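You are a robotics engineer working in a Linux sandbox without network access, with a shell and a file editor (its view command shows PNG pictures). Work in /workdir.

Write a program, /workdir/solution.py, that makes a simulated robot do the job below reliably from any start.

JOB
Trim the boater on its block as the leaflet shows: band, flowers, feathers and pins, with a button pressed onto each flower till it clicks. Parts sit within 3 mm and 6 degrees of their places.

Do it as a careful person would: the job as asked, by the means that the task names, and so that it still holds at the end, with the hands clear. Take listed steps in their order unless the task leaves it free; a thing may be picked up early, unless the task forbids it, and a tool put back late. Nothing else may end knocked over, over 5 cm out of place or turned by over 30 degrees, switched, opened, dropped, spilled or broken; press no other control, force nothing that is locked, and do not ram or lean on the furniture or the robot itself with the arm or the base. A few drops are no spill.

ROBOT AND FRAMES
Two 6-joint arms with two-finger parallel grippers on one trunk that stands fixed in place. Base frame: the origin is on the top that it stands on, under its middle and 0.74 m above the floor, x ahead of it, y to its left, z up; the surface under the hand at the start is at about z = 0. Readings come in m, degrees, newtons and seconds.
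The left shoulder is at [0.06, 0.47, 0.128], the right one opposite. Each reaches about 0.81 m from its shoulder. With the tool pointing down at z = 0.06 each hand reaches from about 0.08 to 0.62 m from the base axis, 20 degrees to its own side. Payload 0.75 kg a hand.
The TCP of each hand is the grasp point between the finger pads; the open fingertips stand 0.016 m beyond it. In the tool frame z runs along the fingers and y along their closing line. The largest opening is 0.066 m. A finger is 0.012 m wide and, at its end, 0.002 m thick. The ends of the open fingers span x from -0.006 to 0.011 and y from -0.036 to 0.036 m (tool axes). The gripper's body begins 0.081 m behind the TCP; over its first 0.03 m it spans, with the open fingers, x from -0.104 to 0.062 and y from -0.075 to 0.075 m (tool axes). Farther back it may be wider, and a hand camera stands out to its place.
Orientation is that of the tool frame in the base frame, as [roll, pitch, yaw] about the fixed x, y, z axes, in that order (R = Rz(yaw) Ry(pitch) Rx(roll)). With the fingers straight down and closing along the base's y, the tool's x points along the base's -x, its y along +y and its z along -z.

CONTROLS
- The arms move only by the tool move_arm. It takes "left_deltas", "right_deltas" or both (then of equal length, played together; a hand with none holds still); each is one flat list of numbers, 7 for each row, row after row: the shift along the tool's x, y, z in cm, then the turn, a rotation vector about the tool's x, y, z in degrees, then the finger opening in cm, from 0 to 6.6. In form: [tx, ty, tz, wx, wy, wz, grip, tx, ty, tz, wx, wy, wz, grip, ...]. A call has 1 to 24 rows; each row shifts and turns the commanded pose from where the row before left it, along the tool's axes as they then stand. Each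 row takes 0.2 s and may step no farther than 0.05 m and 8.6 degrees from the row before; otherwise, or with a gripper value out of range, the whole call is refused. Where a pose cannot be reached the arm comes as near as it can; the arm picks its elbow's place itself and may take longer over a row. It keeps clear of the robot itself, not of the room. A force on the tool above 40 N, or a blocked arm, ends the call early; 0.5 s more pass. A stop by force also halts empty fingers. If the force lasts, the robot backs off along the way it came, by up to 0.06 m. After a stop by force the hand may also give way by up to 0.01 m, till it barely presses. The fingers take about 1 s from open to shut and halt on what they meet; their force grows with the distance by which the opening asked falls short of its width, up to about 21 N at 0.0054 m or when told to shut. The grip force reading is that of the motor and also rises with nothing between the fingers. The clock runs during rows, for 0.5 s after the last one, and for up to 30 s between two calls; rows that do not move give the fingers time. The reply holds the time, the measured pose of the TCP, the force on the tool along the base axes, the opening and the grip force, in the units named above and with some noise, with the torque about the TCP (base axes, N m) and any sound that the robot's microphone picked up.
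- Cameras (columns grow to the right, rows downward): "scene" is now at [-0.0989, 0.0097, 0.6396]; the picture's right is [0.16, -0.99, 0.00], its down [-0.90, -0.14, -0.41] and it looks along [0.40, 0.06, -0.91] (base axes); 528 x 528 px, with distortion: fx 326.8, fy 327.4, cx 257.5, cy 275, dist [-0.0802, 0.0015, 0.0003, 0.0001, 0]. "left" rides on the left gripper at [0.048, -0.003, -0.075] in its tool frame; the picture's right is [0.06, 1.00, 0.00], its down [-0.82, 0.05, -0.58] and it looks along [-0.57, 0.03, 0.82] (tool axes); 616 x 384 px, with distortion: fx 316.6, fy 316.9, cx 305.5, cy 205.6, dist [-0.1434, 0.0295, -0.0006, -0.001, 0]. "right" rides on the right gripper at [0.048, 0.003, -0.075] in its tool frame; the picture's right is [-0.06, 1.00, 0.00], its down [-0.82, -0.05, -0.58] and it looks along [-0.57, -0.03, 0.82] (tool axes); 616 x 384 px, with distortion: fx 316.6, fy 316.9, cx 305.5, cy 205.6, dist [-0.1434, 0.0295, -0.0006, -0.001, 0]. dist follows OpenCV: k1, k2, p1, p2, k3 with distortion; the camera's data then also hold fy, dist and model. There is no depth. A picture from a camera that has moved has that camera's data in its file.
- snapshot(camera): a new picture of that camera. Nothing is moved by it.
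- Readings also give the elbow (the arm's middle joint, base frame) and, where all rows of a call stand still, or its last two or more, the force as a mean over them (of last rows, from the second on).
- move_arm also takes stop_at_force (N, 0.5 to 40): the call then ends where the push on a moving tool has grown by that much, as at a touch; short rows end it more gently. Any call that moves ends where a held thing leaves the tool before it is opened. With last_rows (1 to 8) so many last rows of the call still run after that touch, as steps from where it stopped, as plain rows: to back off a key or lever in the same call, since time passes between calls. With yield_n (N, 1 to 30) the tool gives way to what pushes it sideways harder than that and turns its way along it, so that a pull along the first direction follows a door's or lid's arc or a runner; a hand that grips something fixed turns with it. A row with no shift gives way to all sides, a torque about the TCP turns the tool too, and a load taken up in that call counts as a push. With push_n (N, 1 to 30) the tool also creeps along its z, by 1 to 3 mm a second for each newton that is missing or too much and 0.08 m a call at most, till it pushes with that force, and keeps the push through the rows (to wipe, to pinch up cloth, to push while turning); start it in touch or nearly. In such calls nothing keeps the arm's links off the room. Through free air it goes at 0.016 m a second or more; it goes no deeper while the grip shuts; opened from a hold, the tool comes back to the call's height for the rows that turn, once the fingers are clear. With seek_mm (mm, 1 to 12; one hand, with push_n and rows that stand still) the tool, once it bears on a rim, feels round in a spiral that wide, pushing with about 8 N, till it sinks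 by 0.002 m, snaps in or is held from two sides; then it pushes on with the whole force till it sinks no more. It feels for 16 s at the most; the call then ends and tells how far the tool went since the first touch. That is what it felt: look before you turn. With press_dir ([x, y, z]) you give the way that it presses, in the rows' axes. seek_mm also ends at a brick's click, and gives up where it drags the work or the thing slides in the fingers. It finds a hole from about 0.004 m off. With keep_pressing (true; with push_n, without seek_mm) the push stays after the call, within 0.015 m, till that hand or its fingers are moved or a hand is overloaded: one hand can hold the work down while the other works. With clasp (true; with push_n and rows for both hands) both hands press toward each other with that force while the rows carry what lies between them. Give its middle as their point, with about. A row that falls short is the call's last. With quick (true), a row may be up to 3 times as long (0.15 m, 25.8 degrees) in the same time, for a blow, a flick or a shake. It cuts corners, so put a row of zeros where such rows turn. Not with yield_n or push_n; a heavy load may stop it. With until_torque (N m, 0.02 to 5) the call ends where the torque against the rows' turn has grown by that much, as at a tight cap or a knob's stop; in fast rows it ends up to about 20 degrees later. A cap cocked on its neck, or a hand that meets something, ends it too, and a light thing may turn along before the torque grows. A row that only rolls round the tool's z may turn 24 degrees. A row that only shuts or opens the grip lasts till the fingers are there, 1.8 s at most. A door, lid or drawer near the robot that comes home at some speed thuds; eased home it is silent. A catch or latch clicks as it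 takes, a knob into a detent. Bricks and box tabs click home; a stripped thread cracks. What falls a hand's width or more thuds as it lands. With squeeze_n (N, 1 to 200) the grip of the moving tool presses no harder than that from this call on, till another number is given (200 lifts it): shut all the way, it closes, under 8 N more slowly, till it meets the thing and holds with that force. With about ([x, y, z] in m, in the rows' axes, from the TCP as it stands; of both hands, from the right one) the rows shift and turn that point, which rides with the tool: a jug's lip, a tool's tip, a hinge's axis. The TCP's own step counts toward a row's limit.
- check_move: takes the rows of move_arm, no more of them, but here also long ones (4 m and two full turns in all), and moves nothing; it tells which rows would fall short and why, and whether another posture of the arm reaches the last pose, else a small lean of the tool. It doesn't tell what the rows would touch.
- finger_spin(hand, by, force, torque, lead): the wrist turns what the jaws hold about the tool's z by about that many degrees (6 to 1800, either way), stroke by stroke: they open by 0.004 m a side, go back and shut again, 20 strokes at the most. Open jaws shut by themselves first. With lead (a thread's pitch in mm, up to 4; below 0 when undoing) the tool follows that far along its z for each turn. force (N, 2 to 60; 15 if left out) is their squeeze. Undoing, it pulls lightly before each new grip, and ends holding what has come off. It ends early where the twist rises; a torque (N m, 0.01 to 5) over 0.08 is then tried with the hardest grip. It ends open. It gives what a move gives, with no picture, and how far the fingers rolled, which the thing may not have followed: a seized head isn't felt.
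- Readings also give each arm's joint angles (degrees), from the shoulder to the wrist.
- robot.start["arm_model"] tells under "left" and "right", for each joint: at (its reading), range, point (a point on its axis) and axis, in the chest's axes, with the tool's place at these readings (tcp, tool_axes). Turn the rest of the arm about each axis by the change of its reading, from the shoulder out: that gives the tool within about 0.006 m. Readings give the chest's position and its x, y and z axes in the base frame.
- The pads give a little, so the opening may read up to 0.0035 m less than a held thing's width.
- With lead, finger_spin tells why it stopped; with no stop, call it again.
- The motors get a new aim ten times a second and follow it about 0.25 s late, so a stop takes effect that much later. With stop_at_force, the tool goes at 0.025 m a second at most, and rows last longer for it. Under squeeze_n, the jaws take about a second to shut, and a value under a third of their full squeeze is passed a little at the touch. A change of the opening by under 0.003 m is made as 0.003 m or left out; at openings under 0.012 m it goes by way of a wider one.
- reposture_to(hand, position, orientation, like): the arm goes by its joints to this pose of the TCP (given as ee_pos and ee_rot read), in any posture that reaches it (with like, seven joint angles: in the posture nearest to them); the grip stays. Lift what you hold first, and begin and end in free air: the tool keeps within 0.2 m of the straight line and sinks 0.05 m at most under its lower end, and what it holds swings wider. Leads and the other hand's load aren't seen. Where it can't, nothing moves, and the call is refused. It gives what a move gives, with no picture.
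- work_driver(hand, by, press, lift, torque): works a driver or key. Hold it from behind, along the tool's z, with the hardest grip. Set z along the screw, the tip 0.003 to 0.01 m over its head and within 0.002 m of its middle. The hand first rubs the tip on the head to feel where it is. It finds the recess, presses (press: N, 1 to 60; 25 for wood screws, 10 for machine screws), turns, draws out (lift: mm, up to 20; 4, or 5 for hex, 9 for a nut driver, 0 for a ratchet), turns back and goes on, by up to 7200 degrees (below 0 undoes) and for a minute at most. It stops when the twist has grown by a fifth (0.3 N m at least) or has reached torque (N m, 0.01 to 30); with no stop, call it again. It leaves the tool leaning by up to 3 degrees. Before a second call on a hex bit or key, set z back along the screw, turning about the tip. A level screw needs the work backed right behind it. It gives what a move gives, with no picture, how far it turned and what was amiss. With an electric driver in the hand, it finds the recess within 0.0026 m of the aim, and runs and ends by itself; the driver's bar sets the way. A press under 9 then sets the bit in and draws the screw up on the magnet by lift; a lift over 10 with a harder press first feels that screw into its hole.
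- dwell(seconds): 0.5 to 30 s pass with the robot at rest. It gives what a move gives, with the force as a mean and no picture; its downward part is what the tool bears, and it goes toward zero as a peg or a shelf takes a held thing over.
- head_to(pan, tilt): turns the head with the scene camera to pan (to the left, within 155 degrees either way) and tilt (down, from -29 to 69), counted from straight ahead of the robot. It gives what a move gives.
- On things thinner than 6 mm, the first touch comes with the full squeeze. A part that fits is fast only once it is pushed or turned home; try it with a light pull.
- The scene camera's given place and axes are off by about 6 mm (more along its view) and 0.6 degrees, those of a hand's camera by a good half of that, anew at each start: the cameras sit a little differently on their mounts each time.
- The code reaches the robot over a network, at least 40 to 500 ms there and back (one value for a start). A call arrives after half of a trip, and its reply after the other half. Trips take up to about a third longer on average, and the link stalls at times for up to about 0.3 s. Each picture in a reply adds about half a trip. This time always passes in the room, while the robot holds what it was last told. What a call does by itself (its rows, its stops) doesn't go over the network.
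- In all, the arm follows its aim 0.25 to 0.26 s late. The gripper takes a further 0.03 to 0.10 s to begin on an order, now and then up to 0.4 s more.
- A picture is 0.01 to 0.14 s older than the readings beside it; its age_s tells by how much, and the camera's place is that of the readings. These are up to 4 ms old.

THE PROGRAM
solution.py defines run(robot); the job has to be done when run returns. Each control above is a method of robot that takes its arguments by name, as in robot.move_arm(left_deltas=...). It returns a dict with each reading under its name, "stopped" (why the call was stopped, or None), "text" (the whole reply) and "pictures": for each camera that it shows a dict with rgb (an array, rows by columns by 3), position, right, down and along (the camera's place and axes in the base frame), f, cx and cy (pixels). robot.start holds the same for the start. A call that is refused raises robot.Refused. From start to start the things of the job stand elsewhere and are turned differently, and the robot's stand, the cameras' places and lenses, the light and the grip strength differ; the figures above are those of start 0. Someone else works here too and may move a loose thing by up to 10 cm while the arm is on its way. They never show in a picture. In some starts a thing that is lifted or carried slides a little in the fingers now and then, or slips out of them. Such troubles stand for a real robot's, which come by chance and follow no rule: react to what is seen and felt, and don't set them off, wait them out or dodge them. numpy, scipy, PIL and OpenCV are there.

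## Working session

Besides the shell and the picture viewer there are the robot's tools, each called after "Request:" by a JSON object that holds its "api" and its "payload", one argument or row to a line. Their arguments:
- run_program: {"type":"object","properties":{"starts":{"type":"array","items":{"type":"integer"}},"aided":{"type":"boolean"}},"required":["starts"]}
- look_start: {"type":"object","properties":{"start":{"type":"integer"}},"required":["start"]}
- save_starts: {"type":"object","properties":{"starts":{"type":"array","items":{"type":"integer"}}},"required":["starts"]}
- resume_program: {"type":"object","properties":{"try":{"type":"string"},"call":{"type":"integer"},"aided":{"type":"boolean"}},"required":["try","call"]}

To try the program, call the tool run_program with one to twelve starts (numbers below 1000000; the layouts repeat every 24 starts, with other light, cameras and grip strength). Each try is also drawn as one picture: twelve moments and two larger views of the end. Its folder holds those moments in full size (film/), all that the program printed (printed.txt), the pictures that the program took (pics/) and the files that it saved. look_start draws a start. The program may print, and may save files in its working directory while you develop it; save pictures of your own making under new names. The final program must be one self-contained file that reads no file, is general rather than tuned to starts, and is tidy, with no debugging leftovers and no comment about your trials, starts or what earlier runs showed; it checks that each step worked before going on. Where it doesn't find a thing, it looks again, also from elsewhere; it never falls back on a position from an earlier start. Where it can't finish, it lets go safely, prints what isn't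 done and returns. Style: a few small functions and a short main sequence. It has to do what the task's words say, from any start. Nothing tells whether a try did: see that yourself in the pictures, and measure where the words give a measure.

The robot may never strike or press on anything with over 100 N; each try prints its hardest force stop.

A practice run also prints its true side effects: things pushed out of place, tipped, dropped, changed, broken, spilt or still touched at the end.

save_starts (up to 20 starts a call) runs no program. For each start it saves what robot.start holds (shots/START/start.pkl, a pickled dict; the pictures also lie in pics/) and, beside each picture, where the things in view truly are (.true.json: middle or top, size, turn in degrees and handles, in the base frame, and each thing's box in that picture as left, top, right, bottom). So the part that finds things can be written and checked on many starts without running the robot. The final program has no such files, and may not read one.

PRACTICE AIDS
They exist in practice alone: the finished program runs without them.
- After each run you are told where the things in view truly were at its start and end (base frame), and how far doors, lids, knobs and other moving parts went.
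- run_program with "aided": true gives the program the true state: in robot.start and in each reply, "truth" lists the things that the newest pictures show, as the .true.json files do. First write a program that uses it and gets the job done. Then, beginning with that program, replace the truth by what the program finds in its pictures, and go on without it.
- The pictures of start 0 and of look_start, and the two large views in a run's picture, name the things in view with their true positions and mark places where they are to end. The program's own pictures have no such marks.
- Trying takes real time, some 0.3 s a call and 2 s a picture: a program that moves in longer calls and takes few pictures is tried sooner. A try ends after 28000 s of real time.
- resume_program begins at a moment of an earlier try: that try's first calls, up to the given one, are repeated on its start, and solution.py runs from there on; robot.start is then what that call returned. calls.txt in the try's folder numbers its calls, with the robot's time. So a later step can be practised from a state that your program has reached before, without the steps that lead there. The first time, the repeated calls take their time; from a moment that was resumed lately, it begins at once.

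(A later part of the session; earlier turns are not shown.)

```bash
cd /workdir; cat src/c_shapes.py src/d_arm.py
```

```text
# ---------------------------------------------------------------- shapes

def oval(a, b, z, x=0.0, y=0.0):
    t = np.linspace(0, 2 * np.pi, int(10 * np.sqrt(max(a, b))) + 4, endpoint=False)
    return np.c_[x + a * np.cos(t), y + b * np.sin(t), np.full(len(t), z)]


def drum(a, b, bottom, top):
    return np.vstack([oval(a, b, bottom), oval(a, b, top)])


def lathe(*profile, x=0.0, y=0.0):
    """A round piece from pairs of radius and height."""
    return np.vstack([oval(r, r, z, x, y) for r, z in profile])


def block(x, y, z, pitch=1e3):
    """A grid of points that fills the box with these ranges."""
    axes = [np.linspace(a, b, int(abs(b - a) / pitch) + 2) for a, b in (x, y, z)]
    return np.unique(np.stack(np.meshgrid(*axes), -1).reshape(-1, 3), axis=0)


def petals(at, radius, turned, *heights):
    angles = np.radians(np.arange(0, 360, 60) + turned)
    return [oval(0.85 * at, 0.85 * at, heights[0])] + [
        lathe(*((radius, z) for z in heights), x=at * np.cos(a), y=at * np.sin(a)) for a in angles]


def vane(*stations):
    """A stretch of a feather from half width, lean and height; its quill stands out behind."""
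    return np.array([point for w, y, z in stations for point in ((w, y, z), (-w, y, z), (0, y - 0.8 - w / 9, z))])


def squashed(shape, direction, ratio):
    S = np.eye(3) + (ratio - 1) * np.outer(direction, direction)
    return [layer._replace(pieces=[piece @ S for piece in layer.pieces]) for layer in shape]


class Solid:
    """A convex obstacle, the hull of some points."""

    def __init__(self, points):
        faces = np.unique(ConvexHull(points).equations[:, :3].round(1), axis=0)
        normals = np.vstack([faces, np.delete(block((-1, 1), (-1, 1), (-1, 1), 2), 13, 0)])
        self.points, self.normals = points, normals / norm(normals, axis=1, keepdims=True)
        self.offsets = (points @ self.normals.T).max(0)
        self.middle = (points.min(0) + points.max(0)) / 2
        self.radius = norm(points - self.middle, axis=1).max()

    def distance(self, points):
        return (points @ self.normals.T - self.offsets).max(-1)


def solids(*clouds):
    return [Solid(cloud) for cloud in clouds]


BRIGHT, DARK, NOT_BLUE = (1 / 3,) * 3, (-1 / 3,) * 3, (0, 0, -1)

# The hat's frame lies on the table, x away from the robot. Each flower's colour names its peg.
BRIM_TOP, PEG_TOP, CROWN_TOP = 25.0, 44.3, 88.0
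PEGS = {'red': (-60.6, 88.3), 'yellow': (-95.7, 34.2), 'pink': (-95.7, -34.2), 'blue': (-60.6, -88.3)}
CROWN = np.vstack([oval(70, 80, BRIM_TOP), oval(68, 78, 82), oval(65, 75, CROWN_TOP)])
HAT_SOLIDS = solids(drum(127, 137, 21, BRIM_TOP - 1), drum(115, 125, 0, 21), CROWN,
                    *(lathe((3, BRIM_TOP), (3, PEG_TOP), x=x, y=y) for x, y in PEGS.values()))

# The band's x points at its bow. Pins and feathers have their origin where they rest on a rim.
BAND_TOP = 26.0
BOW_TUBES, PLAIN_TUBES = ([(x, y, BAND_TOP) for y in (19, -19)] for x in (95.1, -95.1))
BOW, LUGS = block((82, 108), (-33, 33), (0, BAND_TOP)), block((-101, -82), (-25, 25), (0, BAND_TOP))
BAND = [Layer(DARK, [oval(3.75, 3.75, z, x, y) for x, y, z in BOW_TUBES + PLAIN_TUBES]),
        Layer(ANY, [oval(5.6, 5.6, z, x, y) for x, y, z in BOW_TUBES + PLAIN_TUBES]),
        Layer(HIDES, [BOW, LUGS]),
        Layer(BRIGHT, [oval(81.9, 71.8, 25.3), oval(81.9, 71.8, 0)], hole=True),
        Layer(DARK, [drum(84.8, 74.6, 0, 25.3)])]
FLOWER_TOP, BUTTON_TOP = 11.0, 14.0
FLOWER = [Layer(DARK, [oval(3.1, 3.1, FLOWER_TOP)]), Layer(ANY, petals(10.2, 5.6, 0, FLOWER_TOP)),
          Layer(ANY, petals(13.7, 8, 30, 8.1)), Layer(ANY, petals(14.8, 8.6, 0, 4, 0))]
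BUTTON = [Layer(NOT_BLUE, [lathe((8.3, 0), (9, 2), (9, 8), (8, 11.5), (4, 13.5), (0.5, BUTTON_TOP))])]
SHAFT_LENGTH = 21.0
SHAFT = lathe((1, -SHAFT_LENGTH), (2, -18), (2, 0))
PEARL = lathe(*((7.4 * np.cos(t), 33.2 + 8.4 * np.sin(t)) for t in np.linspace(-1.4, 1.4, 11)))
PIN = [Layer(ANY, [PEARL]), Layer(NOT_BLUE, [lathe((2.9, 0), (2.9, 28)), lathe((4.9, 0), (4.9, 2.6))]),
       Layer(ANY, [SHAFT])]
FERRULE = lathe((5.1, 0), (5.1, 19.8), (2.5, 24.2))
VANE = [vane((1, 0.3, 25), (9, 2, 37), (12.3, 2.6, 49), (13.1, 3.3, 62)),
        vane((13.1, 3.3, 62), (11.1, 4.7, 78), (6.7, 6.2, 93), (1.4, 7.5, 103.5))]
FEATHER = [Layer(DARK, [FERRULE]), Layer(ANY, VANE), Layer(ANY, [SHAFT])]

# The holder's x points from its feathers to its pins.
HOLDER_TOP = 28.0
HOLES = {'green feather': -75, 'purple feather': -25, 'first pin': 25, 'second pin': 75}
HOLDER_BLOCK = block((-100, 100), (-25, 25), (0, HOLDER_TOP))
HOLDER = [Layer((1.5, -1, -0.5), [HOLDER_BLOCK])]

# A leaflet stands on an easel, whose frame lies at the board's foot; the board leans toward x.
EASEL_WIDTH, EASEL_DEPTH = 420.0, 193.0
BOARD = apply(turn('y', 30), block((-2, 2), (-210, 210), (0, 306)))
FOOT = block((0, EASEL_DEPTH), (-210, 210), (0, 3))
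RIBS = [np.array([[x, y + dy, z] for x, z in ((0, 0), (185, 0), (110, 190)) for dy in (-4, 4)]) for y in (-127, 127)]
EASEL = [Layer(ANY, [BOARD, FOOT])]
EASEL_SOLIDS = solids(BOARD, FOOT, *RIBS)


def hat_shape(bare_pegs):
    pegs = [lathe((2.4, BRIM_TOP), (2.4, PEG_TOP - 2.4), (1.7, PEG_TOP - 0.7), (0.3, PEG_TOP), x=x, y=y)
            for x, y in bare_pegs]
    return [Layer(HIDES, [CROWN]), Layer(NOT_BLUE, pegs), Layer((1, 0, 0), [oval(125.1, 135, BRIM_TOP)])]


# The gripper in the tool's frame. A finger's y counts outward from its pad.
PADS = shift(3, 0, 10)
FINGER_TIP = np.array([[13.9, 16.7, -16], [8.14, 0.13, 16.4], [-1.85, -0.12, 15.3], [-13.4, 3.1, -16]])
FINGER_ROOT = np.array([FINGER_TIP[0], FINGER_TIP[3], [14, 0, -16], [18, 24, -30], [25, 26, -60],
                        [25, 0, -60], [-24, 3, -45]])
FINGER_SLICES = [block((np.interp(z, (-80, -16, 16), (-25, -13.5, -2.5)), np.interp(z, (-80, -16, 16), (25, 14, 8.5))),
                       (0, np.interp(z, (-80, -30, -16, 16), (26, 24, 17, 2))), (z, z), 14)
                 for z in (16, 8, 0, -8, -16, -28, -42, -58, -74)]
FINGER = np.vstack(FINGER_SLICES)
HOUSING = [block((-32, 32), (-75, 75), (-111, -81), 26), block((-104, -32), (-38, 38), (-140, -96), 26),
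           block((35, 64), (-22, 22), (-110, -66), 23), block((-35, 35), (-35, 35), (-230, -140), 46)]
FINGER_SOLIDS, HAND_SOLIDS = solids(np.vstack(FINGER_SLICES[:5]), np.vstack(FINGER_SLICES[4:])), solids(*HOUSING)
FOREARM_SOLIDS = solids(block((-40, 340), (-40, 40), (-40, 40)))
UPPER_ARM_SOLIDS = solids(block((-100, 0), (-40, 40), (-300, 40)))
STAND_SOLIDS = solids(drum(48, 48, 0, 30), block((-28, 28), (-28, 28), (0, 700)), block((-130, 0), (-30, 30), (500, 700)), *(
    piece + [60, y, 0] for y in (470, -470) for piece in (drum(100, 100, 0, 22), drum(55, 55, 0, 190))))


def finger_frames(width):
    return [np.diag([1.0, sign, 1, 1]) @ shift(0, width / 2) for sign in (1, -1)]


def both_fingers(points, width):
    return [apply(T, points) for T in finger_frames(width)]


def finger_shape(width):
    return [Layer(HIDES, both_fingers(FINGER_ROOT, width)), Layer(DARK, both_fingers(FINGER_TIP, width))]


# ---------------------------------------------------------------- things and arms

class Trouble(Exception):
    """A step did not work out; it may be tried again."""


FAR = 60.0


def gaps_to(bodies, points):
    """Distance, up to FAR, from points to the nearest of these pairs of pose and solids."""
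    flat = points.reshape(-1, 3)
    gaps, squares = np.full(len(flat), FAR), (flat * flat).sum(1)
    for T, pieces in bodies:
        for solid in pieces:
            middle = apply(T, [solid.middle])[0]
            near = np.flatnonzero(squares - flat @ (2 * middle) < (solid.radius + FAR) ** 2 - middle @ middle)
            if len(near):
                gaps[near] = np.minimum(gaps[near], solid.distance(apply(inv(T), flat[near])))
    return gaps.reshape(points.shape[:-1])


def hand_bodies(T, width):
    return [(T, HAND_SOLIDS)] + [(T @ F, FINGER_SOLIDS) for F in finger_frames(width)]


def hand_points(width):
    return np.vstack(HOUSING + both_fingers(FINGER, width))


class Thing:
    """Something with a believed pose: on the table, or riding on a carrier (an arm or a thing)."""

    def __init__(self, cell, name, shape, pieces):
        self.cell, self.belief, self.name, self.shape, self.solids = cell, cell.belief, name, shape, pieces
        self.cloud = np.vstack([s.points[::1 + len(s.points) // 40] for s in pieces])
        self.carrier = self.pivot = self.offset = None
        cell.things[name] = self

    def put(self, T, sigma, carrier=None, pivot=None):
        """Believe it at T in the carrier's frame, give or take sigma about a pivot."""
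        self.carrier, self.pivot = carrier, T if pivot is None else pivot
        self.offset = inv(self.pivot) @ T
        self.belief.fade(self.name, sigma)

    def forget(self):
        self.carrier = self.pivot = None

    def located(self):
        return self.pivot is not None and (not isinstance(self.carrier, Thing) or self.carrier.located())

    def local(self):
        return self.pivot @ from_step(self.belief[self.name]) @ self.offset

    def pose(self):
        return self.carrier.pose() @ self.local() if self.carrier else self.local()

    def look(self):
        """Its shape as it shows now."""
        return self.shape


FRICTION = np.array([0.08, 0.65, 0.38, 0.1, 0.1, 0.1])      # how far each joint trails its command
STIFFNESS = np.array([43, 280, 230, 10, 37, 10]) * 17.45    # N mm per degree
PLAY = (0.5,) * 3 + (0.1,) * 3                              # what the model of an arm's errors leaves over


class Arm:
    """Moves the true tool pose: it undoes the believed errors of the readings and joint friction."""

    def __init__(self, cell, side):
        self.cell, self.belief, self.side = cell, cell.belief, side
        self.belief.fade(side, (2,) * 6 + (6,) * 3 + (3.5,) * 3 + (0.4,) * 3)
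        self.belief.fade(side + ' play', PLAY)
        self.q = None
        self.read()
        self.command, self.opening = links(side, self.q)[1], 66.0
        self.drag, self.sag = np.zeros(6), np.zeros(6)

    def read(self):
        reply = self.cell.reply
        T = shift(*np.multiply(reply[self.side + '_ee_pos'], 1000))
        T[:3, :3] = Rotation.from_euler('xyz', reply[self.side + '_ee_rot'], degrees=True).as_matrix()
        q = joints(self.side, T)
        if self.q is not None:
            self.belief.fade(self.side + ' play', PLAY, np.exp(-norm(q - self.q) / 40))
        self.q, self.width = q, 1000 * reply[self.side + '_gripper_width']

    def pose(self, q=None):
        error = self.belief[self.side]
        tool = links(self.side, (self.q if q is None else q) + error[:6])[1]
        return shift(*error[6:9]) @ tool @ from_step(self.belief[self.side + ' play'])

    def aim(self, T):
        """The joint readings at which the tool truly has the pose T."""
        error = self.belief[self.side]
        return joints(self.side, shift(*-error[6:9]) @ T @ from_step(-self.belief[self.side + ' play'])) - error[:6]

    def mount(self):
        s = SIDE[self.side]
        return (shift(48, -3 * s, -74.7) @ turn('z', 90 - 3.45 * s) @ turn('x', -35.1)
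                @ from_step(self.belief[self.side][9:]))

    def other(self):
        return next(arm for arm in self.cell.arms if arm is not self)

    def load(self):
        return next((t for t in self.cell.things.values() if t.carrier is self), None)

    def bodies(self):
        elbow = links(self.side, self.q)[0]
        return hand_bodies(self.pose(), self.width) + [(elbow, FOREARM_SOLIDS),
                                                       (elbow @ turn('y', 90 - self.q[2]), UPPER_ARM_SOLIDS)]

    def snapshot(self):
        picture = self.cell.robot.snapshot(camera=self.side)['pictures'][self.side]
        fingers = both_fingers(FINGER_TIP, self.width) + both_fingers(FINGER_ROOT, self.width)
        return View(self, picture, lambda: self.pose() @ self.mount(), [apply(inv(self.mount()), p) for p in fingers])

    def send(self, poses, **options):
        """Command these poses, in rows that the robot accepts."""
        rows = []
        for T in poses:
            whole = to_step(inv(self.command) @ T)
            for left in range(int(max(norm(whole[:3]) / 48, norm(whole[3:]) / 8.3)) + 1, 0, -1):
                step = to_step(inv(self.command) @ T) / left
                self.command = self.command @ from_step(step)
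                rows.append([*step[:3] / 10, *step[3:], self.opening / 10])
        for first in range(0, len(rows), 24):
            deltas = [float(v) for row in rows[first:first + 24] for v in row]
            self.cell.note(self.cell.robot.move_arm(**{self.side + '_deltas': deltas}, **options))
            if self.cell.reply['stopped']:
                self.command, self.drag, self.sag = links(self.side, self.q)[1], np.zeros(6), np.zeros(6)
                raise Trouble(f'the {self.side} arm was stopped: {self.cell.reply["stopped"]}')

    def follow(self, path, push=None, rest=2):
        """Take the joints along a path. In free air, learn from where they come to rest; in touch,
        bear down with `push` newtons."""
        poses, before = [], self.q
        tips = place(self.pose(self.q + np.vstack([np.zeros(6), np.eye(6)])) @ PADS)
        strain = (push or 0) * np.degrees(tips[0, 2] - tips[1:, 2]) / STIFFNESS
        for q in path:
            self.drag = np.clip(self.drag + (q - before) / 0.2, -1, 1)
            poses.append(links(self.side, q + self.sag + self.drag * FRICTION + strain)[1])
            before = q
        self.send(poses + poses[-1:] * rest)
        if push is None:
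            self.sag = np.clip(self.sag + before - self.q, -3, 3)

    def line(self, T, pace=10, **options):
        """Move straight to T, by `pace` millimetres a row."""
        start = self.pose()
        step = to_step(inv(start) @ T)
        count = int(max(norm(step[:3]) / pace, norm(step[3:]) / 4)) + 1
        self.follow([self.aim(start @ from_step(step * (k + 1) / count)) for k in range(count)], **options)

    def descend(self, T, tip=place(PADS), within=0.6, along=(0, 0, -1)):
        """Come to T along a downward direction, with the point `tip` of the tool on course, and
        return the height that is left if something resists. The heavy joints stick, so they only
        ever sink, and the last corrections are left to the wrist."""
        goal, along, owed, sag = apply(T, [tip])[0], np.divide(along, -along[2]), 0.0, self.sag
        for _ in range(45):
            now = self.pose()
            at, wrist = apply(now, [tip, (0, 0, -HAND)])
            height = at[2] - goal[2]
            aside = norm((goal - max(height, 0) * along - at)[:2])
            if height < 0.8 and aside < within:
                break
            drop = np.clip(height if height < 3.5 else height / 2, 0, 20)
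            course = goal - max(height - drop, 0) * along
            if aside > 4 or height > 9:
                self.line(shift(*course - goal) @ T, 8)
            else:
                sink = drop * along
                error = course - at - sink
                swing = 0.85 * np.degrees([-error[1], error[0], 0]) / min((at - wrist)[2], -100)
                self.line(shift(*wrist + sink) @ from_step(np.r_[0, 0, 0, swing]) @ shift(*-wrist) @ now, 3)
            owed = max(0, owed + drop + apply(self.pose(), [tip])[0, 2] - at[2])
            within += 0.1 * (height < 0.8)
            if owed > 6:
                self.sag = sag
                self.line(self.pose(), push=0)
                break
        return apply(self.pose(), [tip])[0, 2] - goal[2]

    def sink(self, depth):
        """Go straight down without steering, as far as nothing resists; return the depth that is left."""
        start, sunk = self.pose(), 0.0
        for step in np.linspace(0, depth, int(depth / 7) + 2)[1:]:
            self.line(shift(0, 0, -step) @ start, 2, push=0)
            sunk = start[2, 3] - self.pose()[2, 3]
            if step - sunk > 4:
                break
        return depth - sunk

    def grip(self, opening, **options):
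        self.opening = float(np.clip(opening, 0, 66))
        self.send([self.command] * 5, **options)

    def points(self, path, width, load=()):
        """For each set of joint angles, points of the hand with its load, and of the forearm's axis."""
        return (apply(self.pose(path), np.vstack([hand_points(width), *load])),
                apply(links(self.side, path)[0], [[x, 0, 0] for x in range(0, 301, 50)]))

    def travel(self, T, gap=20):
        """Go to T through free air, by the joints."""
        held = self.load()
        bodies, load = self.cell.bodies(self, held), [apply(held.local(), held.cloud)] if held else []

        def clearance(path):
            hand, forearm = self.points(path, max(self.width, self.opening), load)
            return np.hstack([gaps_to(bodies, hand), hand[..., 2] - 10, gaps_to(bodies, forearm) - 35]).min(1)

        start, goal = self.q, self.aim(T)
        ends, best, corners = clearance(np.array([start, goal])) - 2, -np.inf, None
        if joint_margin(goal) < -3 or ends[1] < -6:
            raise Trouble(f'the {self.side} arm cannot get there')
        for vias in self.detours(start, goal):
            way = [start, *vias, goal]
            path = np.vstack([self.leg(a, b) for a, b in zip(way, way[1:])])
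            along = np.cumsum(norm(np.diff(place(self.pose(np.vstack([start, path]))), axis=0), axis=1))
            slack = np.clip(np.minimum(along, along[-1] - along) / 70 - 0.5, 0, 1)
            least = np.minimum(np.interp(along, (0, along[-1]), ends) if along[-1] < 70 else
                               np.where(along < along[-1] / 2, *ends), gap)
            spare = (clearance(path) - least - slack * (gap - least)).min()
            if spare > best:
                best, corners = spare, way
            if best > -1:
                break
        if best < -gap / 2:
            raise Trouble(f'the {self.side} arm finds no free way')
        for a, b in zip(corners, corners[1:]):
            path = np.vstack([a, self.leg(a, b, 32, 7)])
            self.follow([*path[1:-1], *(b + share * (path[-2] - b) for share in (0.4, 0.12, 0))], rest=3)
        if norm(place(T - self.pose())) > 20:
            raise Trouble(f'the {self.side} arm did not get there')

    def leg(self, a, b, pace=15, swing=5):
        """Joint angles from a to b, so close that the tool steps no farther than pace and swing."""
        poses = links(self.side, np.linspace(a, b, 9))[1]
        steps = np.array([to_step(T) for T in inv(poses[:-1]) @ poses[1:]])
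        count = int(8 * max(norm(steps[:, :3], axis=1).max() / pace, norm(steps[:, 3:], axis=1).max() / swing)) + 1
        return np.linspace(a, b, count + 1)[1:]

    def detours(self, start, goal):
        """Ever wider ways between two postures: straight, over the top, then at random."""
        yield []
        rng = np.random.default_rng(0)
        for height in (110, 150, 190, 230):
            yield [self.raised(q, height) for q in (start, goal)]
        for spread in np.linspace(0.2, 1, 60):
            height, back = rng.uniform(100, 260), rng.uniform(0, 0.25) * spread
            middle = start + rng.uniform(0.2, 0.8) * (goal - start) + spread * rng.normal(0, (20, 15, 15, 10, 10, 30))
            yield [self.raised(q, height, back) for q in (start, middle, goal)]

    def raised(self, q, height, back=0.0):
        """A posture with the tool at least that high, drawn in by a share `back` or as the reach demands."""
        T = self.pose(q)
        T[2, 3] = max(T[2, 3], height)
        inward = (place(shoulder(self.side)) - place(T)) * [1, 1, 0]
        options = [self.aim(shift(*share * inward) @ T) for share in back + np.arange(0, 0.4, 0.04)]
        best = next((o for o in options if o[2] > 25), options[-1])
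        best[3:] += 360 * np.round((q - best)[3:] / 360)
        return np.clip(best, *JOINT_RANGE.T)

    def park(self):
        home = hand_pose((200, 490 * SIDE[self.side], 260), 0)
        if norm(place(home - self.pose())) > 30:
            self.travel(home)


class Cell:
    """The robot, its two arms and what is known of the things on the table."""

    def __init__(self, robot):
        self.robot, self.reply, self.belief, self.things = robot, robot.start, Belief(), {}
        self.belief.fade('scene', (5, 5, 8, 0.6, 0.6, 0.6))
        self.arms = [Arm(self, side) for side in SIDE]
        self.room, self.doubts, self.clicks = None, [], 0

    def __getitem__(self, name):
        return self.things[name]

    def note(self, reply):
        self.reply = reply
        self.clicks += any(sound in str(reply.get('heard')) for sound in ('snap', 'click'))
        for arm in self.arms:
            arm.read()

    def bodies(self, *skip):
        """Poses and solids of the stand, the things and the arms."""
        return ([(np.eye(4), STAND_SOLIDS)]
                + [(t.pose(), t.solids) for t in self.things.values() if t.located() and t not in skip]
                + [body for arm in self.arms if arm not in skip for body in arm.bodies()])

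    def snapshot(self, pan=0, tilt=60):
        """A picture from the head, with both arms out of the way."""
        for arm in self.arms:
            arm.park()
        if norm(np.subtract(self.reply['head pan, tilt'], (pan, tilt))) > 1:
            self.note(self.robot.head_to(pan=pan, tilt=tilt))
        return self.head_view(self.robot.snapshot(camera='scene')['pictures']['scene'])

    def head_view(self, picture):
        T = shift(*np.multiply(picture['position'], 1000))
        T[:3, :3] = np.transpose([picture['right'], picture['down'], picture['along']])
        return View(None, picture, lambda: T @ from_step(self.belief['scene']))

    def see(self, view, thing, least=0.5):
        """Refine the belief with what a view shows of a thing; return the share that was found."""
        bodies = self.bodies(thing, view.camera)

        def hidden(points, eye):
            rays = (eye - points) / norm(eye - points, axis=1, keepdims=True)
            steps = np.r_[2:30:2, 30:160:6][:, None]
            return (gaps_to(bodies, points[:, None] + steps * rays[:, None]) < -0.7).any(1)

        return fit(self.belief, view, thing.look(), thing.pose, least, hidden)

    def match(self, view, thing, guesses, sigma, least=0.5, carrier=None):
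        """Put a thing at the guessed pose from which it fits the view best; return the share found."""
        shares = []
        for T in guesses if len(guesses) > 1 else ():
            thing.put(T, sigma, carrier)
            shares.append(self.see(view, thing, 2))
        thing.put(guesses[np.argmax(shares or [0])], sigma, carrier)
        return self.see(view, thing, least)
```

```bash
cd /workdir; cat src/e_survey.py src/f_parts.py
```

```text
# ---------------------------------------------------------------- finding things

PITCH = 2.0
GROUND = np.stack(np.meshgrid(np.arange(-80, 680, PITCH), np.arange(-800, 800, PITCH), indexing='ij'), -1)
IN_REACH = (norm(abs(GROUND) - (60, 470), axis=-1) < 680) & (abs(GROUND[..., 1]) < 560)
# Hue (an angle in the plane of red and blue over green), its leeway and saturation, counted from the table's colour.
HUES = {'red': (-2, 20, 0.35), 'yellow': (-74, 30, 0.13), 'pink': (35, 30, 0.1), 'blue': (114, 22, 0.3),
        'green': (-117, 22, 0.15), 'purple': (56, 22, 0.25), 'gilt': (-62, 22, 0.3), 'straw': (-70, 35, 0.1),
        'wood': (-37, 22, 0.18)}


def stencils(inside, around, reach, yaws=(0,)):
    """For each yaw, two masks in the plan's grid, from conditions on x and y."""
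    x, y = np.meshgrid(*[np.arange(-reach, reach + 1, PITCH)] * 2, indexing='ij')
    turned = {yaw: np.tensordot(turn('z', -yaw)[:2, :2], [x, y], 1) for yaw in yaws}
    return {yaw: [rule(*xy).astype(np.float32) for rule in (inside, around)] for yaw, xy in turned.items()}


def ring(a, b):
    return lambda x, y: (a <= np.hypot(x, y)) & (np.hypot(x, y) <= b)


def frame(inner, outer):
    return lambda x, y: ((abs(x) >= inner[0]) | (abs(y) >= inner[1])) & (abs(x) <= outer[0]) & (abs(y) <= outer[1])


def standing(across, yaw):
    """The spread of a thing that stands on the table."""
    return across, across, 0.2, 0.1, 0.1, yaw


class Survey:
    """Searches one picture for the things on the table, by their colours in a plan view."""

    def __init__(self, cell, view):
        self.cell, self.view = cell, view
        logs = np.log(view.rgb + 12)
        self.tones = np.dstack([logs[..., 0] - logs[..., 1], logs[..., 2] - logs[..., 1], logs.mean(-1)])
        near = (abs(GROUND - (220, 0)) < (200, 420)).all(-1) & (self.plan(self.free(), 0) > 0.9)
        self.tones -= np.median(self.plan(self.tones, 0)[near], 0)

    def plan(self, image, height):
        pixels = self.view.project(np.pad(GROUND, ((0, 0), (0, 0), (0, 1)), constant_values=height))
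        return cv2.remap(image.astype(np.float32), pixels.astype(np.float32), None, cv2.INTER_LINEAR)

    def free(self):
        """The pixels that show nothing which is already known, and are not bleached by the light."""
        mask, back = (self.view.rgb.min(-1) < 235).astype(np.float32), inv(self.view.pose())
        clouds = [apply(back @ T, s.points) for T, pieces in self.cell.bodies(self.view.camera) for s in pieces]
        for cloud in [c[c[:, 2] > 10] for c in clouds if norm(c, axis=1).min() > 140] + list(self.view.covers):
            if len(cloud):
                cv2.fillConvexPoly(mask, cv2.convexHull(self.view.pixels(cloud).round().astype(np.int32)), 0)
        return mask

    def like(self, colour):
        hue, leeway, saturation = HUES[colour]
        off = wrap(np.degrees(np.arctan2(self.tones[..., 1], self.tones[..., 0])) - hue)
        return np.clip(2 * norm(self.tones[..., :2], axis=-1) / saturation - 1, 0, 1) * np.exp(-(off / leeway) ** 4)

    def share(self, image, points):
        pixels = self.view.project(points).astype(np.float32)
        found, shown = (cv2.remap(layer.astype(np.float32), pixels[None], None, cv2.INTER_LINEAR).sum()
                        for layer in (image, np.ones_like(image)))
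        return found / max(shown, 1)

    def spot(self, image, height, masks, least, within=IN_REACH):
        """The pose on the table at which a stencil's inside stands out most from its surround, if it
        does so by `least`. Up to half of it may be hidden."""
        free = self.plan(self.free(), height)
        image, best = self.plan(image, height) * free, None
        doubts = sum(norm(GROUND - point[:2], axis=-1) < 25 for point in self.cell.doubts)
        for yaw, pair in masks.items():
            inside, around = (cv2.filter2D(image, -1, mask, borderType=cv2.BORDER_CONSTANT)
                              / np.maximum(cv2.filter2D(free, -1, mask), mask.sum() / 2) for mask in pair)
            score = (inside - around - 0.25 * doubts) * within
            if score.max() > least:
                least, best = score.max(), shift(*GROUND.reshape(-1, 2)[score.argmax()]) @ turn('z', yaw)
        self.last = least
        return best

    def settle(self, thing, guesses, sigma, least):
        if self.cell.match(self.view, thing, guesses, sigma, least) < least:
            thing.forget()

    def hat(self, thing):
        T = self.spot(self.like('straw'), BRIM_TOP, stencils(ring(0, 122), ring(138, 160), 160), 0.3)
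        if T is not None:
            self.settle(thing, [T], standing(10, 3), 0.5)

    def easel(self, thing):
        """An easel close behind the hat: its white front edge first, then its outline along that line."""
        def support(T):
            edges = outline(self.view, EASEL, inv(self.view.pose()) @ T)
            if not len(edges.points) or any(abs(T[1, 3] - y) < EASEL_WIDTH - 10 for y in taken):
                return -np.inf
            sides = (self.view.colours(self.view.pixels(edges.points)[None] + k * edges.normals) for k in (-2, 2))
            return np.clip(contrast(*sides, np.array(BRIGHT)) / 0.2 - 0.3, -0.7, 0.7).sum()

        taken = [t.pose()[1, 3] for t in self.cell.things.values() if t.shape is EASEL and t.located()]
        behind = abs(GROUND[..., 0] - self.cell['hat'].pose()[0, 3] - 140) < 70
        behind &= (abs(GROUND[..., 1:] - taken) > EASEL_WIDTH - 40).all(-1)
        brighter = cv2.filter2D(self.tones[..., 2], -1, np.array([[1], [1], [0], [-1], [-1]]) / 2)
        line = stencils(frame((0, 0), (2, 210)), frame((8, 210), (8, 230)), 230, np.arange(-6, 7, 1.5))
        T = self.spot(np.clip(brighter / 0.2, 0, 1), 2, line, 0.4, behind)
        if T is not None:
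            ways = np.eye(4), shift(EASEL_DEPTH) @ turn('z', 180)
            T = max((T @ shift(0, y) @ way for y in range(-180, 181, 6) for way in ways), key=support)
            self.last2 = support(T)
            self.cell.match(self.view, thing, [T], standing(5, 1.5))

    def holder(self, thing):
        oblong = stencils(frame((0, 0), (100, 30)), frame((110, 44), (124, 58)), 138, range(0, 180, 10))
        T = self.spot(self.like('wood'), HOLDER_TOP / 2, oblong, 0.55)
        if T is not None:
            def plumes(H):
                return sum(self.share(self.like(name.split()[0]), apply(H @ shift(x, 0, HOLDER_TOP), block(
                    (-12, 12), (3, 3), (45, 85), 4))) for name, x in HOLES.items() if 'feather' in name)
            self.settle(thing, [max(T, T @ turn('z', 180), key=plumes)], standing(5, 5), 0.4)

    def band(self, thing):
        dark = np.clip(-self.tones[..., 2] / 0.5 - 1, 0, 1)
        hoop = stencils(ring(72, 88), lambda x, y: ring(40, 60)(x, y) | ring(100, 110)(x, y), 110)
        T = self.spot(dark, BAND_TOP / 2, hoop, 0.25, IN_REACH & (self.plan(self.free(), 0) > 0.5))
        if T is not None:
            red = self.like('red')
            T = max((T @ turn('z', yaw) for yaw in range(0, 360, 5)),
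                    key=lambda B: self.share(red, apply(B, block((88, 110), (-36, 36), (12, 24), 4))))
            self.settle(thing, [T @ turn('z', yaw) for yaw in (-8, 0, 8)], standing(5, 6), 0.4)

    def flower(self, thing):
        T = self.spot(self.like(thing.name.split()[0]), 7, stencils(ring(0, 19), ring(27, 35), 36), 0.45)
        if T is not None:
            self.cell.match(self.view, thing, [T @ turn('z', yaw) for yaw in (0, 20, 40)], standing(3, 15))

    def button(self, thing):
        T = self.spot(self.like('gilt'), 7, stencils(ring(0, 8), ring(14, 20), 20), 0.55)
        if T is not None:
            thing.put(T, standing(4, 0.1))

    def room(self):
        """For each place in the plan, the distance to the nearest unknown thing."""
        strange = self.plan((norm(self.tones[..., :2], axis=-1) > 0.12) * self.free(), 12) > 0.5
        strange = cv2.morphologyEx(strange.astype(np.uint8), cv2.MORPH_OPEN, np.ones((7, 7)))
        return PITCH * cv2.distanceTransform(1 - strange, cv2.DIST_L2, 3)


def clutter_gaps(cell, points):
    """Distance from points to the unknown things on the table, which are taken to be low."""
    i, j = np.moveaxis(np.clip((points[..., :2] - GROUND[0, 0]) / PITCH, 0, np.subtract(cell.room.shape, 1)), -1, 0)
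    return np.hypot(cell.room[i.astype(int), j.astype(int)], np.maximum(points[..., 2] - 25, 0))
# ---------------------------------------------------------------- parts and how to hold them

# A grip is the tool's pose in the part's frame, where the part is `width` thick. Only a grip that
# `sets` is sure enough for putting the part in its place.
Grip = namedtuple('Grip', 'tool cost opening width squeeze sets', defaults=[200, True])
# A part looks the same after each `period` of yaw (0 if it is round). Its `tip` meets its place
# when it is still `entry` above it. `search` finds it on the table.
Kind = namedtuple('Kind', 'shape solids grips period tip entry search')


def pinch(point, yaw, tilt=0, roll=0):
    return hand_pose(point, yaw, tilt, roll) @ inv(PADS)


def low_pinches(*jaws):
    """Grips on a flat thing, with the fingertips just off the ground. Those that lean most reach
    under the brim."""
    leans = (0, 0, 0), (15, 0, 0), (30, 0, 0), (42, 0, 0), (42, 0, 3), (15, 180, 0), (30, 180, 0)
    return [Grip(pinch((-short, 0, 1.5 + 7.8 * np.cos(np.radians(tilt - 40))), 0, tilt, roll),
                 (tilt / 30) ** 2 + roll / 180 + short / 2, *jaws) for tilt, roll, short in leans]


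BAND_GRIPS = [Grip(pinch((-95.1, 0, 14), 0, tilt, roll), abs(tilt) / 12 + roll / 90, 64, 48, sets=not roll)
              for tilt in (-15, 0, 15, 30) for roll in (0, 180)]
PIN_GRIPS = [Grip(pinch((0, 0, 33), 0, tilt), tilt / 30, 28, 14.5) for tilt in (0, 12, 25)]
FEATHER_GRIPS = ([Grip(pinch((0, 3.5, 68), yaw, tilt), 0, 24, 6.3, 10, False) for yaw in (0, 180) for tilt in (30, 45, 55)]
                 + [Grip(pinch((0, 0, 12), yaw, tilt), 0, 22, 10, 4)
                    for yaw in (-120, -90, -60, 45, 90, 105, 120) for tilt in (50, 60)])
KINDS = {
    'band': Kind(BAND, solids(drum(85, 75, 0, BAND_TOP), BOW, LUGS), BAND_GRIPS, 360, 0, CROWN_TOP - BRIM_TOP,
                 Survey.band),
    'flower': Kind(FLOWER, solids(lathe((23, 0), (23, 5), (15, FLOWER_TOP))), low_pinches(54, 44.7, 3), 60, 0,
                   PEG_TOP - BRIM_TOP, Survey.flower),
    'button': Kind(BUTTON, solids(*BUTTON[0].pieces), low_pinches(28, 18), 0, 0,
                   PEG_TOP - BRIM_TOP - FLOWER_TOP, Survey.button),
    'pin': Kind(PIN, solids(PEARL, lathe((4, 0), (3, 28)), SHAFT), PIN_GRIPS, 0, -SHAFT_LENGTH, SHAFT_LENGTH, None),
    'feather': Kind(FEATHER, solids(FERRULE, np.vstack(VANE), SHAFT), FEATHER_GRIPS, 360, -SHAFT_LENGTH,
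                    SHAFT_LENGTH, None)}


class Part(Thing):
    """A thing that belongs at the pose `spot` on its `seat`."""

    def __init__(self, cell, name, seat, spot):
        self.kind = KINDS[name.split()[-1]]
        super().__init__(cell, name, self.kind.shape, self.kind.solids)
        self.seat, self.spot, self.grip, self.troubles = seat, spot, None, 0
        self.turns = turn('z', np.arange(0, 360, self.kind.period or 30))

    def goal(self):
        return self.seat.pose() @ self.spot

    def holder(self):
        return self.carrier if isinstance(self.carrier, Arm) else None

    def look(self):
        """Felt and feathers are squashed by the fingers."""
        if self.holder() and self.grip.squeeze < 200:
            return squashed(self.shape, self.local()[1, :3], np.clip((self.carrier.width + 1) / self.grip.width, 0.6, 1))
        return self.shape

    def sits(self):
        """Whether it is in its place, with a margin for what the cameras cannot tell."""
        if self.carrier is not self.seat:
            return False
        off = inv(self.goal()) @ self.pose()
        yaw = wrap(heading(off), self.kind.period) if self.kind.period else 0
        return norm(place(off)) < 2.8 and np.hypot(yaw, np.degrees(np.arccos(min(off[2, 2], 1)))) < 5


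def leaflet(cell):
    """The things of the job, and its parts in the order of the leaflet's steps."""
    hat = Thing(cell, 'hat', hat_shape(PEGS.values()), HAT_SOLIDS)
    holder = Thing(cell, 'holder', HOLDER, solids(HOLDER_BLOCK))
    for number in range(3):
        Thing(cell, f'easel {number}', EASEL, EASEL_SOLIDS)
    band = Part(cell, 'band', hat, shift(0, 0, BRIM_TOP) @ turn('z', -90))
    flowers = [Part(cell, f'{colour} flower', hat, shift(*peg, BRIM_TOP) @ turn('z', 30)) for colour, peg in PEGS.items()]
    buttons = [Part(cell, f'{colour} flower\'s button', hat, shift(*peg, BRIM_TOP + FLOWER_TOP + 1))
               for colour, peg in PEGS.items()]
    pins = [Part(cell, name, band, shift(*tube)) for name, tube in zip(('first pin', 'second pin'), PLAIN_TUBES)]
    feathers = [Part(cell, name, band, shift(*tube) @ turn('z', 90))
                for name, tube in zip(('green feather', 'purple feather'), BOW_TUBES[::-1])]
    for part in pins + feathers:
        part.put(shift(HOLES[part.name], 0, HOLDER_TOP), (1, 1, 0.3, 2, 2, 2), holder)
    return [band, *flowers, *buttons, *pins, *feathers]
```

```bash
cd /workdir; cat src/g_plan.py src/h_work.py
```

```text
# ---------------------------------------------------------------- choosing poses

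STANDOFF, DETOUR, HOPELESS = 70, 5, 60
Choice = namedtuple('Choice', 'cost arm grip tool')


def strain(arm, poses, width, bodies):
    """What each of these tool poses costs an arm, for lack of reach or of room."""
    q = arm.aim(poses.reshape(-1, 4, 4))
    margin = joint_margin(q)
    cost, able = np.full(len(q), np.inf), margin > 2
    if able.any():
        hand, forearm = arm.points(q[able], width)
        scale = 1 + np.maximum(-hand_points(width)[:, 2], 0) / 50
        table = hand[..., 2] + 8
        gaps = np.hstack([np.minimum(gaps_to(bodies, hand), table) / scale, (gaps_to(bodies, forearm) - 35) / 4])
        clutter = (clutter_gaps(arm.cell, hand) / scale).min(1)
        cost[able] = (np.maximum(25 - margin[able], 0) / 10) ** 2 + (np.maximum(5 - gaps.min(1), 0) / 1.8) ** 2
        cost[able] += np.maximum(6 - clutter, 0) + norm(q[able] - arm.q, axis=1) / 200
    return cost.reshape(poses.shape[:-2])


def access(arm, part, grip, tools, rise, *skip):
    """What it costs to hold a part at each of these tool poses, to come there and to leave. A part
    comes out of a seat by a `rise`, and off the table along the fingers."""
    bodies = arm.cell.bodies(*arm.cell.arms, part, *skip)
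    back = [tools @ shift(0, 0, -way) for way in (0, 12, 30, STANDOFF)]
    up = [shift(0, 0, way) @ tools for way in (rise / 2, rise + 30) if rise]
    cost = strain(arm, np.array(back + up), grip.opening, bodies).max(0) + grip.cost
    if not rise:
        cloud = apply(np.array(back[1:3]) @ inv(grip.tool), part.cloud)
        cost += 2 * np.maximum(1 - gaps_to(bodies, cloud).min((0, 2)), 0)
    return cost


def ways_to_hold(part, T, rise, arms, grips, jitter=0):
    """For each arm and grip, the best way to hold a part that has the pose T."""
    choices = []
    for arm in arms:
        for grip in grips:
            tools = part.turns @ grip.tool
            costs = access(arm, part, grip, T @ tools, rise) + jitter * np.random.rand(len(tools))
            choices.append(Choice(costs.min(), arm, grip, tools[costs.argmin()]))
    return choices


def cheapest(choices, what):
    best = min(choices, key=lambda choice: choice.cost, default=None)
    if best is None or best.cost > HOPELESS:
        raise Trouble(f'there is no way to {what}')
    return best


def ways_to_set(part):
    choices = ways_to_hold(part, part.goal(), part.kind.entry, part.cell.arms, part.kind.grips)
    return [choice if choice.grip.sets else choice._replace(cost=np.inf) for choice in choices]


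def crowding(one, other):
    """What it costs to have both hands on a part, with these grips."""
    tools = np.array([other.tool @ shift(0, 0, -way) for way in (0, STANDOFF / 2, STANDOFF)])
    gap = gaps_to(hand_bodies(one.tool, one.opening), apply(tools, hand_points(other.opening))).min()
    return (max(25 - gap, 0) / 4) ** 2


def onward(part, settings):
    """For each arm and grip, the cost of getting the part to its place from there: at once, or
    after it was taken anew. A part that can stand is set down for that, the others are handed over."""
    def anew(way, other):
        if part.kind.tip:
            return crowding(way.grip, other.grip) if other.arm is not way.arm else np.inf
        return 0

    able = [other for other in settings if other.cost < HOPELESS]
    return [min([way.cost] + [DETOUR + other.cost + anew(way, other) for other in able]) for way in settings]


def choose_grip(part, rest):
    rise = part.kind.entry if part.carrier else 0
    choices = ways_to_hold(part, part.pose(), rise, part.cell.arms, part.kind.grips, 2 * part.troubles)
    return cheapest([c._replace(cost=c.cost + more) for c, more in zip(choices, rest)], f'take the {part.name}')


def choose_relay(arm, part):
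    """A free place on the table where this arm can leave a part for a better grip."""
    cell, yaws = part.cell, turn('z', np.arange(0, part.kind.period or 1, 60))
    spots = np.array([shift(*point) @ yaw for point in block((70, 400), (-210, 360), (0, 0), 30) for yaw in yaws])
    cloud = apply(spots, part.cloud)
    room = np.minimum(gaps_to(cell.bodies(*cell.arms, part), cloud), clutter_gaps(cell, cloud)).min(1)
    costs = norm(place(spots) - (130, 0, 0), axis=1) / 50 + (np.maximum(35 - room, 0) / 8) ** 2
    best, choices = cheapest(ways_to_set(part), f'set the {part.name}'), []
    for k in np.argsort(costs)[:10]:
        leave, take = (ways_to_hold(part, spots[k], 0, [a], [g])[0] for a, g in ((arm, part.grip), best[1:3]))
        choices.append(leave._replace(cost=costs[k] + leave.cost + take.cost, tool=spots[k] @ leave.tool))
    return cheapest(choices, f'set the {part.name} down').tool @ inv(part.grip.tool)


def choose_meeting(giver, part):
    """Where to hold out a part, and the other hand's grip on it."""
    taker, bodies, choices = giver.other(), part.cell.bodies(*part.cell.arms, part), []
    places = np.array([shift(x, y, z) @ turn('z', yaw) for x in (150, 200, 250) for y in (-60, 0, 60)
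                       for z in (130, 170) for yaw in range(0, 360, 15)])
    held = inv(part.local())
    giving = strain(giver, np.array([places @ held @ shift(0, 0, -way) for way in (0, STANDOFF)]), 24, bodies).max(0)
    for way in ways_to_set(part):
        if way.arm is taker and way.cost < HOPELESS:
            tools = np.array([way.grip.tool @ shift(0, 0, -back) for back in (0, STANDOFF)])
            costs = giving + strain(taker, places @ tools[:, None], way.grip.opening, bodies).max(0)
            cost = costs.min() + way.cost + crowding(part.grip, way.grip)
            choices.append(Choice(cost, taker, way.grip, places[costs.argmin()]))
    return cheapest(choices, f'hand the {part.name} over')


def vantages(point, distance, yaws, tilts):
    """Tool poses whose camera sees a point past the fingertips."""
    ahead = np.array([48, 0, -75]) + distance * np.array([-0.34, 0, 0.94])
    return np.array([hand_pose(point, yaw, tilt) @ shift(*-ahead) for yaw in yaws for tilt in tilts])


def view_from(arms, point, distance, yaw=None, tilt=15):
    """Take a picture of a point with a hand camera, about from that side and with that lean."""
    cell, choices = arms[0].cell, []
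    yaws, tilts = np.arange(-180, 180, 20), np.arange(0, 46, 15)
    poses = vantages(point, distance, yaws, tilts)
    wish = (abs(wrap(yaws - (yaws if yaw is None else yaw)))[:, None] / 20 + abs(tilts - tilt) / 15).ravel()
    for arm in arms:
        bodies = cell.bodies(*cell.arms)
        costs = wish + 5 * strain(arm, shift(0, 0, -20) @ poses, 66, bodies)
        choices.append(Choice(costs.min(), arm, None, poses[costs.argmin()]))
    _, arm, _, T = cheapest(choices, 'look there')
    arm.other().park()
    arm.opening = 66
    arm.travel(T, 30)
    return arm.snapshot()
# ---------------------------------------------------------------- looking

IN_HAND = (1.5, 0.5, 1.5, 2, 4, 2)        # spread of a part's pose about the pads
SLIDE = (1.5, 0.2, 1.5, 0.7, 3, 0.7)      # what it may slide on the way
NUDGE = (0.5, 0.5, 0.1, 0.1, 0.1, 1)      # what a touch may move the hat and its band
LET_GO = (1, 1, 1, 1.5, 1.5, 2.5)


def survey(cell, view):
    """Search a view for whatever is not located. The head's view renews all that lies on the table."""
    search, hat, holder = Survey(cell, view), cell['hat'], cell['holder']
    loose = [t for t in cell.things.values() if isinstance(t, Part) and t.kind.search and not t.carrier]
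    if view.camera is None:
        for thing in loose + [holder]:
            thing.forget()
        if not hat.located() or cell.see(view, hat) < 0.5:
            hat.forget()
    for thing, find in ((hat, search.hat), (holder, search.holder)):
        if not thing.located():
            find(thing)
    if hat.located():
        for easel in [t for t in cell.things.values() if t.shape is EASEL and cell.room is None]:
            search.easel(easel)
        for part in loose:
            if not part.located():
                part.kind.search(search, part)
        if view.camera is None:
            cell.room = search.room()


def all_views(cell):
    """Views of the table: from the head, then from the hands, round the hat and farther out."""
    for pan in (0, 35, -35, 0):
        yield cell.snapshot(pan)
    for radius, tilt in ((130, 30), (280, 0)) if cell['hat'].located() else ():
        for angle in (180, 240, 290, 340, 120, 70, 20):
            point = place(cell['hat'].pose() @ turn('z', angle) @ shift(radius))
            try:
                yield view_from(cell.arms, point, 260, angle + 180, tilt)
            except Trouble:
                continue


def find(thing):
    for view in all_views(thing.cell):
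        survey(thing.cell, view)
        if thing.located():
            return
    raise Trouble(f'the {thing.name} is not to be seen')


def calibrate(arm):
    """Learn an arm's errors from its camera's views of its own fingertips and of the hat."""
    cell, hat, side = arm.cell, arm.cell['hat'], SIDE[arm.side]
    for yaw, tilt, distance in ((-50, 15, 300), (10, 10, 270), (-100, 30, 250)):
        view = view_from([arm], place(hat.pose()) + (0, 0, 35), distance, yaw * side, tilt)
        covers, view.covers = view.covers, []
        fit(cell.belief, view, finger_shape(arm.width), arm.pose, 0.6)
        view.covers = covers
        cell.see(view, hat, 0.6)


def glance(arm, part, least=0.45):
    """Refine the belief with a picture of a part, the hat and the band on it; say if the part showed."""
    cell, view = arm.cell, arm.snapshot()
    for thing in (cell['hat'], cell['band']):
        if thing is not part and (thing is cell['hat'] or thing.carrier is cell['hat']):
            cell.see(view, thing, 0.55)
    return cell.see(view, part, least) >= least


def first_look(arm, part):
    """Make sure of a part, and of what stands close by it, before reaching for it."""
    cell, view = arm.cell, arm.snapshot()
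    cell.see(view, cell['hat'], 0.55)
    if part.carrier:
        cell.see(view, part.carrier, 0.55)
        share = cell.see(view, part)
    else:
        guesses = [part.pose() @ turn('z', yaw) for yaw in ((0, 20, 40) if part.kind.period == 60 else (0,))]
        share = cell.match(view, part, guesses, standing(5, 10 if part.kind.period == 60 else 4))
    if share < 0.5:
        raise Gone(part)
    for other in cell.things.values():
        if isinstance(other, Part) and other is not part and other.located() and not other.carrier:
            if norm(place(other.pose() - part.pose())) < 90:
                cell.see(view, other, 0.6)


class Gone(Trouble):
    """A part is not where it was believed to be."""

    def __init__(self, part):
        super().__init__(f'the {part.name} is not where it was')
        part.cell.doubts.append(place(part.pose()))
        (part.carrier if part.carrier is part.cell['holder'] else part).forget()


# ---------------------------------------------------------------- handling

def holds(arm, grip):
    return 0.45 * grip.width < arm.width + 1 < grip.width + 5


def back_off(arm, way=STANDOFF):
    arm.line(arm.pose() @ shift(0, 0, -10), 4, rest=0, push=0)
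    arm.line(arm.pose() @ shift(0, 0, 10 - way), 15)


def close_on(arm, part, grip, tool):
    """From the standoff, bring the fingers round a part and shut them."""
    def target(back=0):
        return part.pose() @ tool @ shift(0, 0, -back)

    arm.line(target(24), 12)
    glance(arm, part)
    arm.descend(target(), within=0.8, along=target()[:3, 2])
    arm.grip(0, squeeze_n=grip.squeeze)
    if not holds(arm, grip):
        arm.grip(grip.opening)
        back_off(arm)
        raise Trouble(f'the fingers missed the {part.name}')
    held = inv(arm.pose()) @ part.pose() @ tool @ inv(grip.tool)
    held[1, 3] -= (held @ grip.tool @ PADS)[1, 3]
    part.grip = grip
    part.put(held, IN_HAND, arm, PADS)


def pick(part):
    rest, seen = onward(part, ways_to_set(part)), None
    for _ in range(3):
        _, arm, grip, tool = choose_grip(part, rest)
        standoff = part.pose() @ tool @ shift(0, 0, -STANDOFF)
        if arm is seen and norm(to_step(inv(arm.pose()) @ standoff)) < 25:
            break
        arm.other().park()
        arm.opening = grip.opening
        arm.travel(standoff)
        first_look(arm, part)
        seen = arm
    arm.opening, seated = grip.opening, part.carrier
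    close_on(arm, part, grip, tool)
    if seated:
        arm.line(shift(0, 0, part.kind.entry + 5) @ arm.pose(), 4, push=0)
        arm.line(shift(0, 0, 30) @ arm.pose())
    else:
        back_off(arm)
    glance(arm, part)


def lower(arm, part, goal, entry):
    """Set a held part on goal(), where it slips into something for the last `entry` millimetres."""
    def tool(height):
        return shift(0, 0, height) @ goal() @ inv(part.local())

    def tip():
        return apply(part.local(), [(0, 0, part.kind.tip)])[0]

    arm.other().park()
    arm.travel(tool(entry + 35))
    for _ in range(3):
        part.belief.loosen(part.name, SLIDE)
        glance(arm, part)
        if entry:
            arm.descend(tool(entry + 10), tip(), 2)
            part.belief.loosen(part.name, np.divide(SLIDE, 2))
            glance(arm, part)
        arm.descend(tool(entry + 2), tip(), 0.5 if entry else 2)
        if arm.sink(part.pose()[2, 3] - goal()[2, 3] - 0.5) < 3.5:
            return
        arm.line(tool(entry + 25), 5)
        nudged(part.cell)
    raise Trouble(f'the {part.name} does not go home')


def nudged(cell):
    for name in ('hat', 'band'):
        cell.belief.loosen(name, NUDGE)


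def let_go(arm, part, T, seat):
    """Open the hand on a part that should now have the pose T on its seat, and check it."""
    arm.grip(min(part.grip.opening, arm.width + 12))
    part.put(T, LET_GO, seat)
    nudged(part.cell)
    back_off(arm, 60)
    if not glance(arm, part) and part.kind is not KINDS['button']:
        if part.cell.see(view_from([arm], place(part.pose()), 180), part) < 0.5:
            raise Gone(part)


def hand_over(giver, part):
    _, taker, grip, meeting = choose_meeting(giver, part)
    giver.travel(meeting @ inv(part.local()))
    part.belief.loosen(part.name, SLIDE)
    glance(giver, part)
    taker.opening = grip.opening
    taker.travel(part.pose() @ grip.tool @ shift(0, 0, -STANDOFF))
    if not glance(taker, part):
        raise Trouble(f'the {taker.side} hand does not see the {part.name}')
    close_on(taker, part, grip, grip.tool)
    giver.grip(giver.width + 20)
    back_off(giver)


def deliver(arm, part):
    """Put a held part in its place, or pass it on toward a better grip."""
    settings = ways_to_set(part)
    way, least = next((way, least) for way, least in zip(settings, onward(part, settings))
                      if way.arm is arm and way.grip is part.grip)
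    if way.cost <= min(least + 2, HOPELESS):
        spot = part.spot @ way.tool @ inv(part.grip.tool)
        lower(arm, part, lambda: part.seat.pose() @ spot, part.kind.entry)
        let_go(arm, part, spot, part.seat)
    elif part.kind.tip:
        hand_over(arm, part)
    else:
        spot = choose_relay(arm, part)
        lower(arm, part, lambda: spot, 0)
        let_go(arm, part, spot, None)


def press(button):
    """Bear down on a button with the shut fingertips, harder and harder, till it clicks."""
    cell, choices = button.cell, []
    tips = shift(3, 0, 16)
    tilts = np.repeat((0, 12, 24), 12)
    tools = np.array([hand_pose((0, 0, BUTTON_TOP), 30 * k, tilt) @ inv(tips) for k, tilt in enumerate(tilts)])
    for arm in cell.arms:
        poses = np.array([shift(0, 0, height) @ button.goal() @ tools for height in (0, 40)])
        costs = strain(arm, poses, 0, cell.bodies(*cell.arms, button)).max(0) + tilts / 8
        choices.append(Choice(costs.min(), arm, None, tools[costs.argmin()]))
    _, arm, _, tool = cheapest(choices, f'press the {button.name}')
    arm.other().park()
    arm.opening = 0
    arm.travel(shift(0, 0, 30) @ button.goal() @ tool)
    arm.grip(0, squeeze_n=200)
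    glance(arm, button)
    arm.descend(shift(0, 0, 3) @ button.goal() @ tool, place(tips))
    start, clicks = arm.aim(button.goal() @ tool), cell.clicks
    for force in range(4, 42, 4):
        arm.follow([start], push=force)
        if cell.clicks > clicks:
            break
    arm.line(shift(0, 0, 40) @ arm.pose(), 5, push=0)
    nudged(cell)
    if cell.clicks == clicks:
        raise Trouble(f'the {button.name} did not click')


# ---------------------------------------------------------------- the job

def recover(cell):
    """After a trouble: note what the hands have lost and get them clear."""
    for arm in cell.arms:
        part = arm.load()
        if part and not holds(arm, part.grip):
            part.forget()
        if arm.pose()[2, 3] < 130:
            arm.line(shift(0, 0, 40) @ arm.pose(), 5, push=0)


def attach(part):
    """Bring a part to its place from wherever it is; say whether that worked."""
    for _ in range(24):
        try:
            if part.holder():
                deliver(part.holder(), part)
            elif not part.located():
                find(part)
            elif not part.sits():
                pick(part)
            else:
                if part.kind is KINDS['button']:
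                    press(part)
                return True
        except Trouble as trouble:
            print(f'{trouble}; trying again')
            part.troubles += 1
            if part.troubles > 5:
                return False
            recover(part.cell)
    return False


def run(robot):
    cell = Cell(robot)
    parts = leaflet(cell)
    find(cell['hat'])
    for arm in cell.arms[::-1]:
        calibrate(arm)
    survey(cell, cell.snapshot())
    while parts and attach(parts[0]):
        parts.pop(0)
    for arm in cell.arms:
        arm.park()
    print('Not done: ' + ', '.join(part.name for part in parts) if parts else 'The boater is trimmed.')
```

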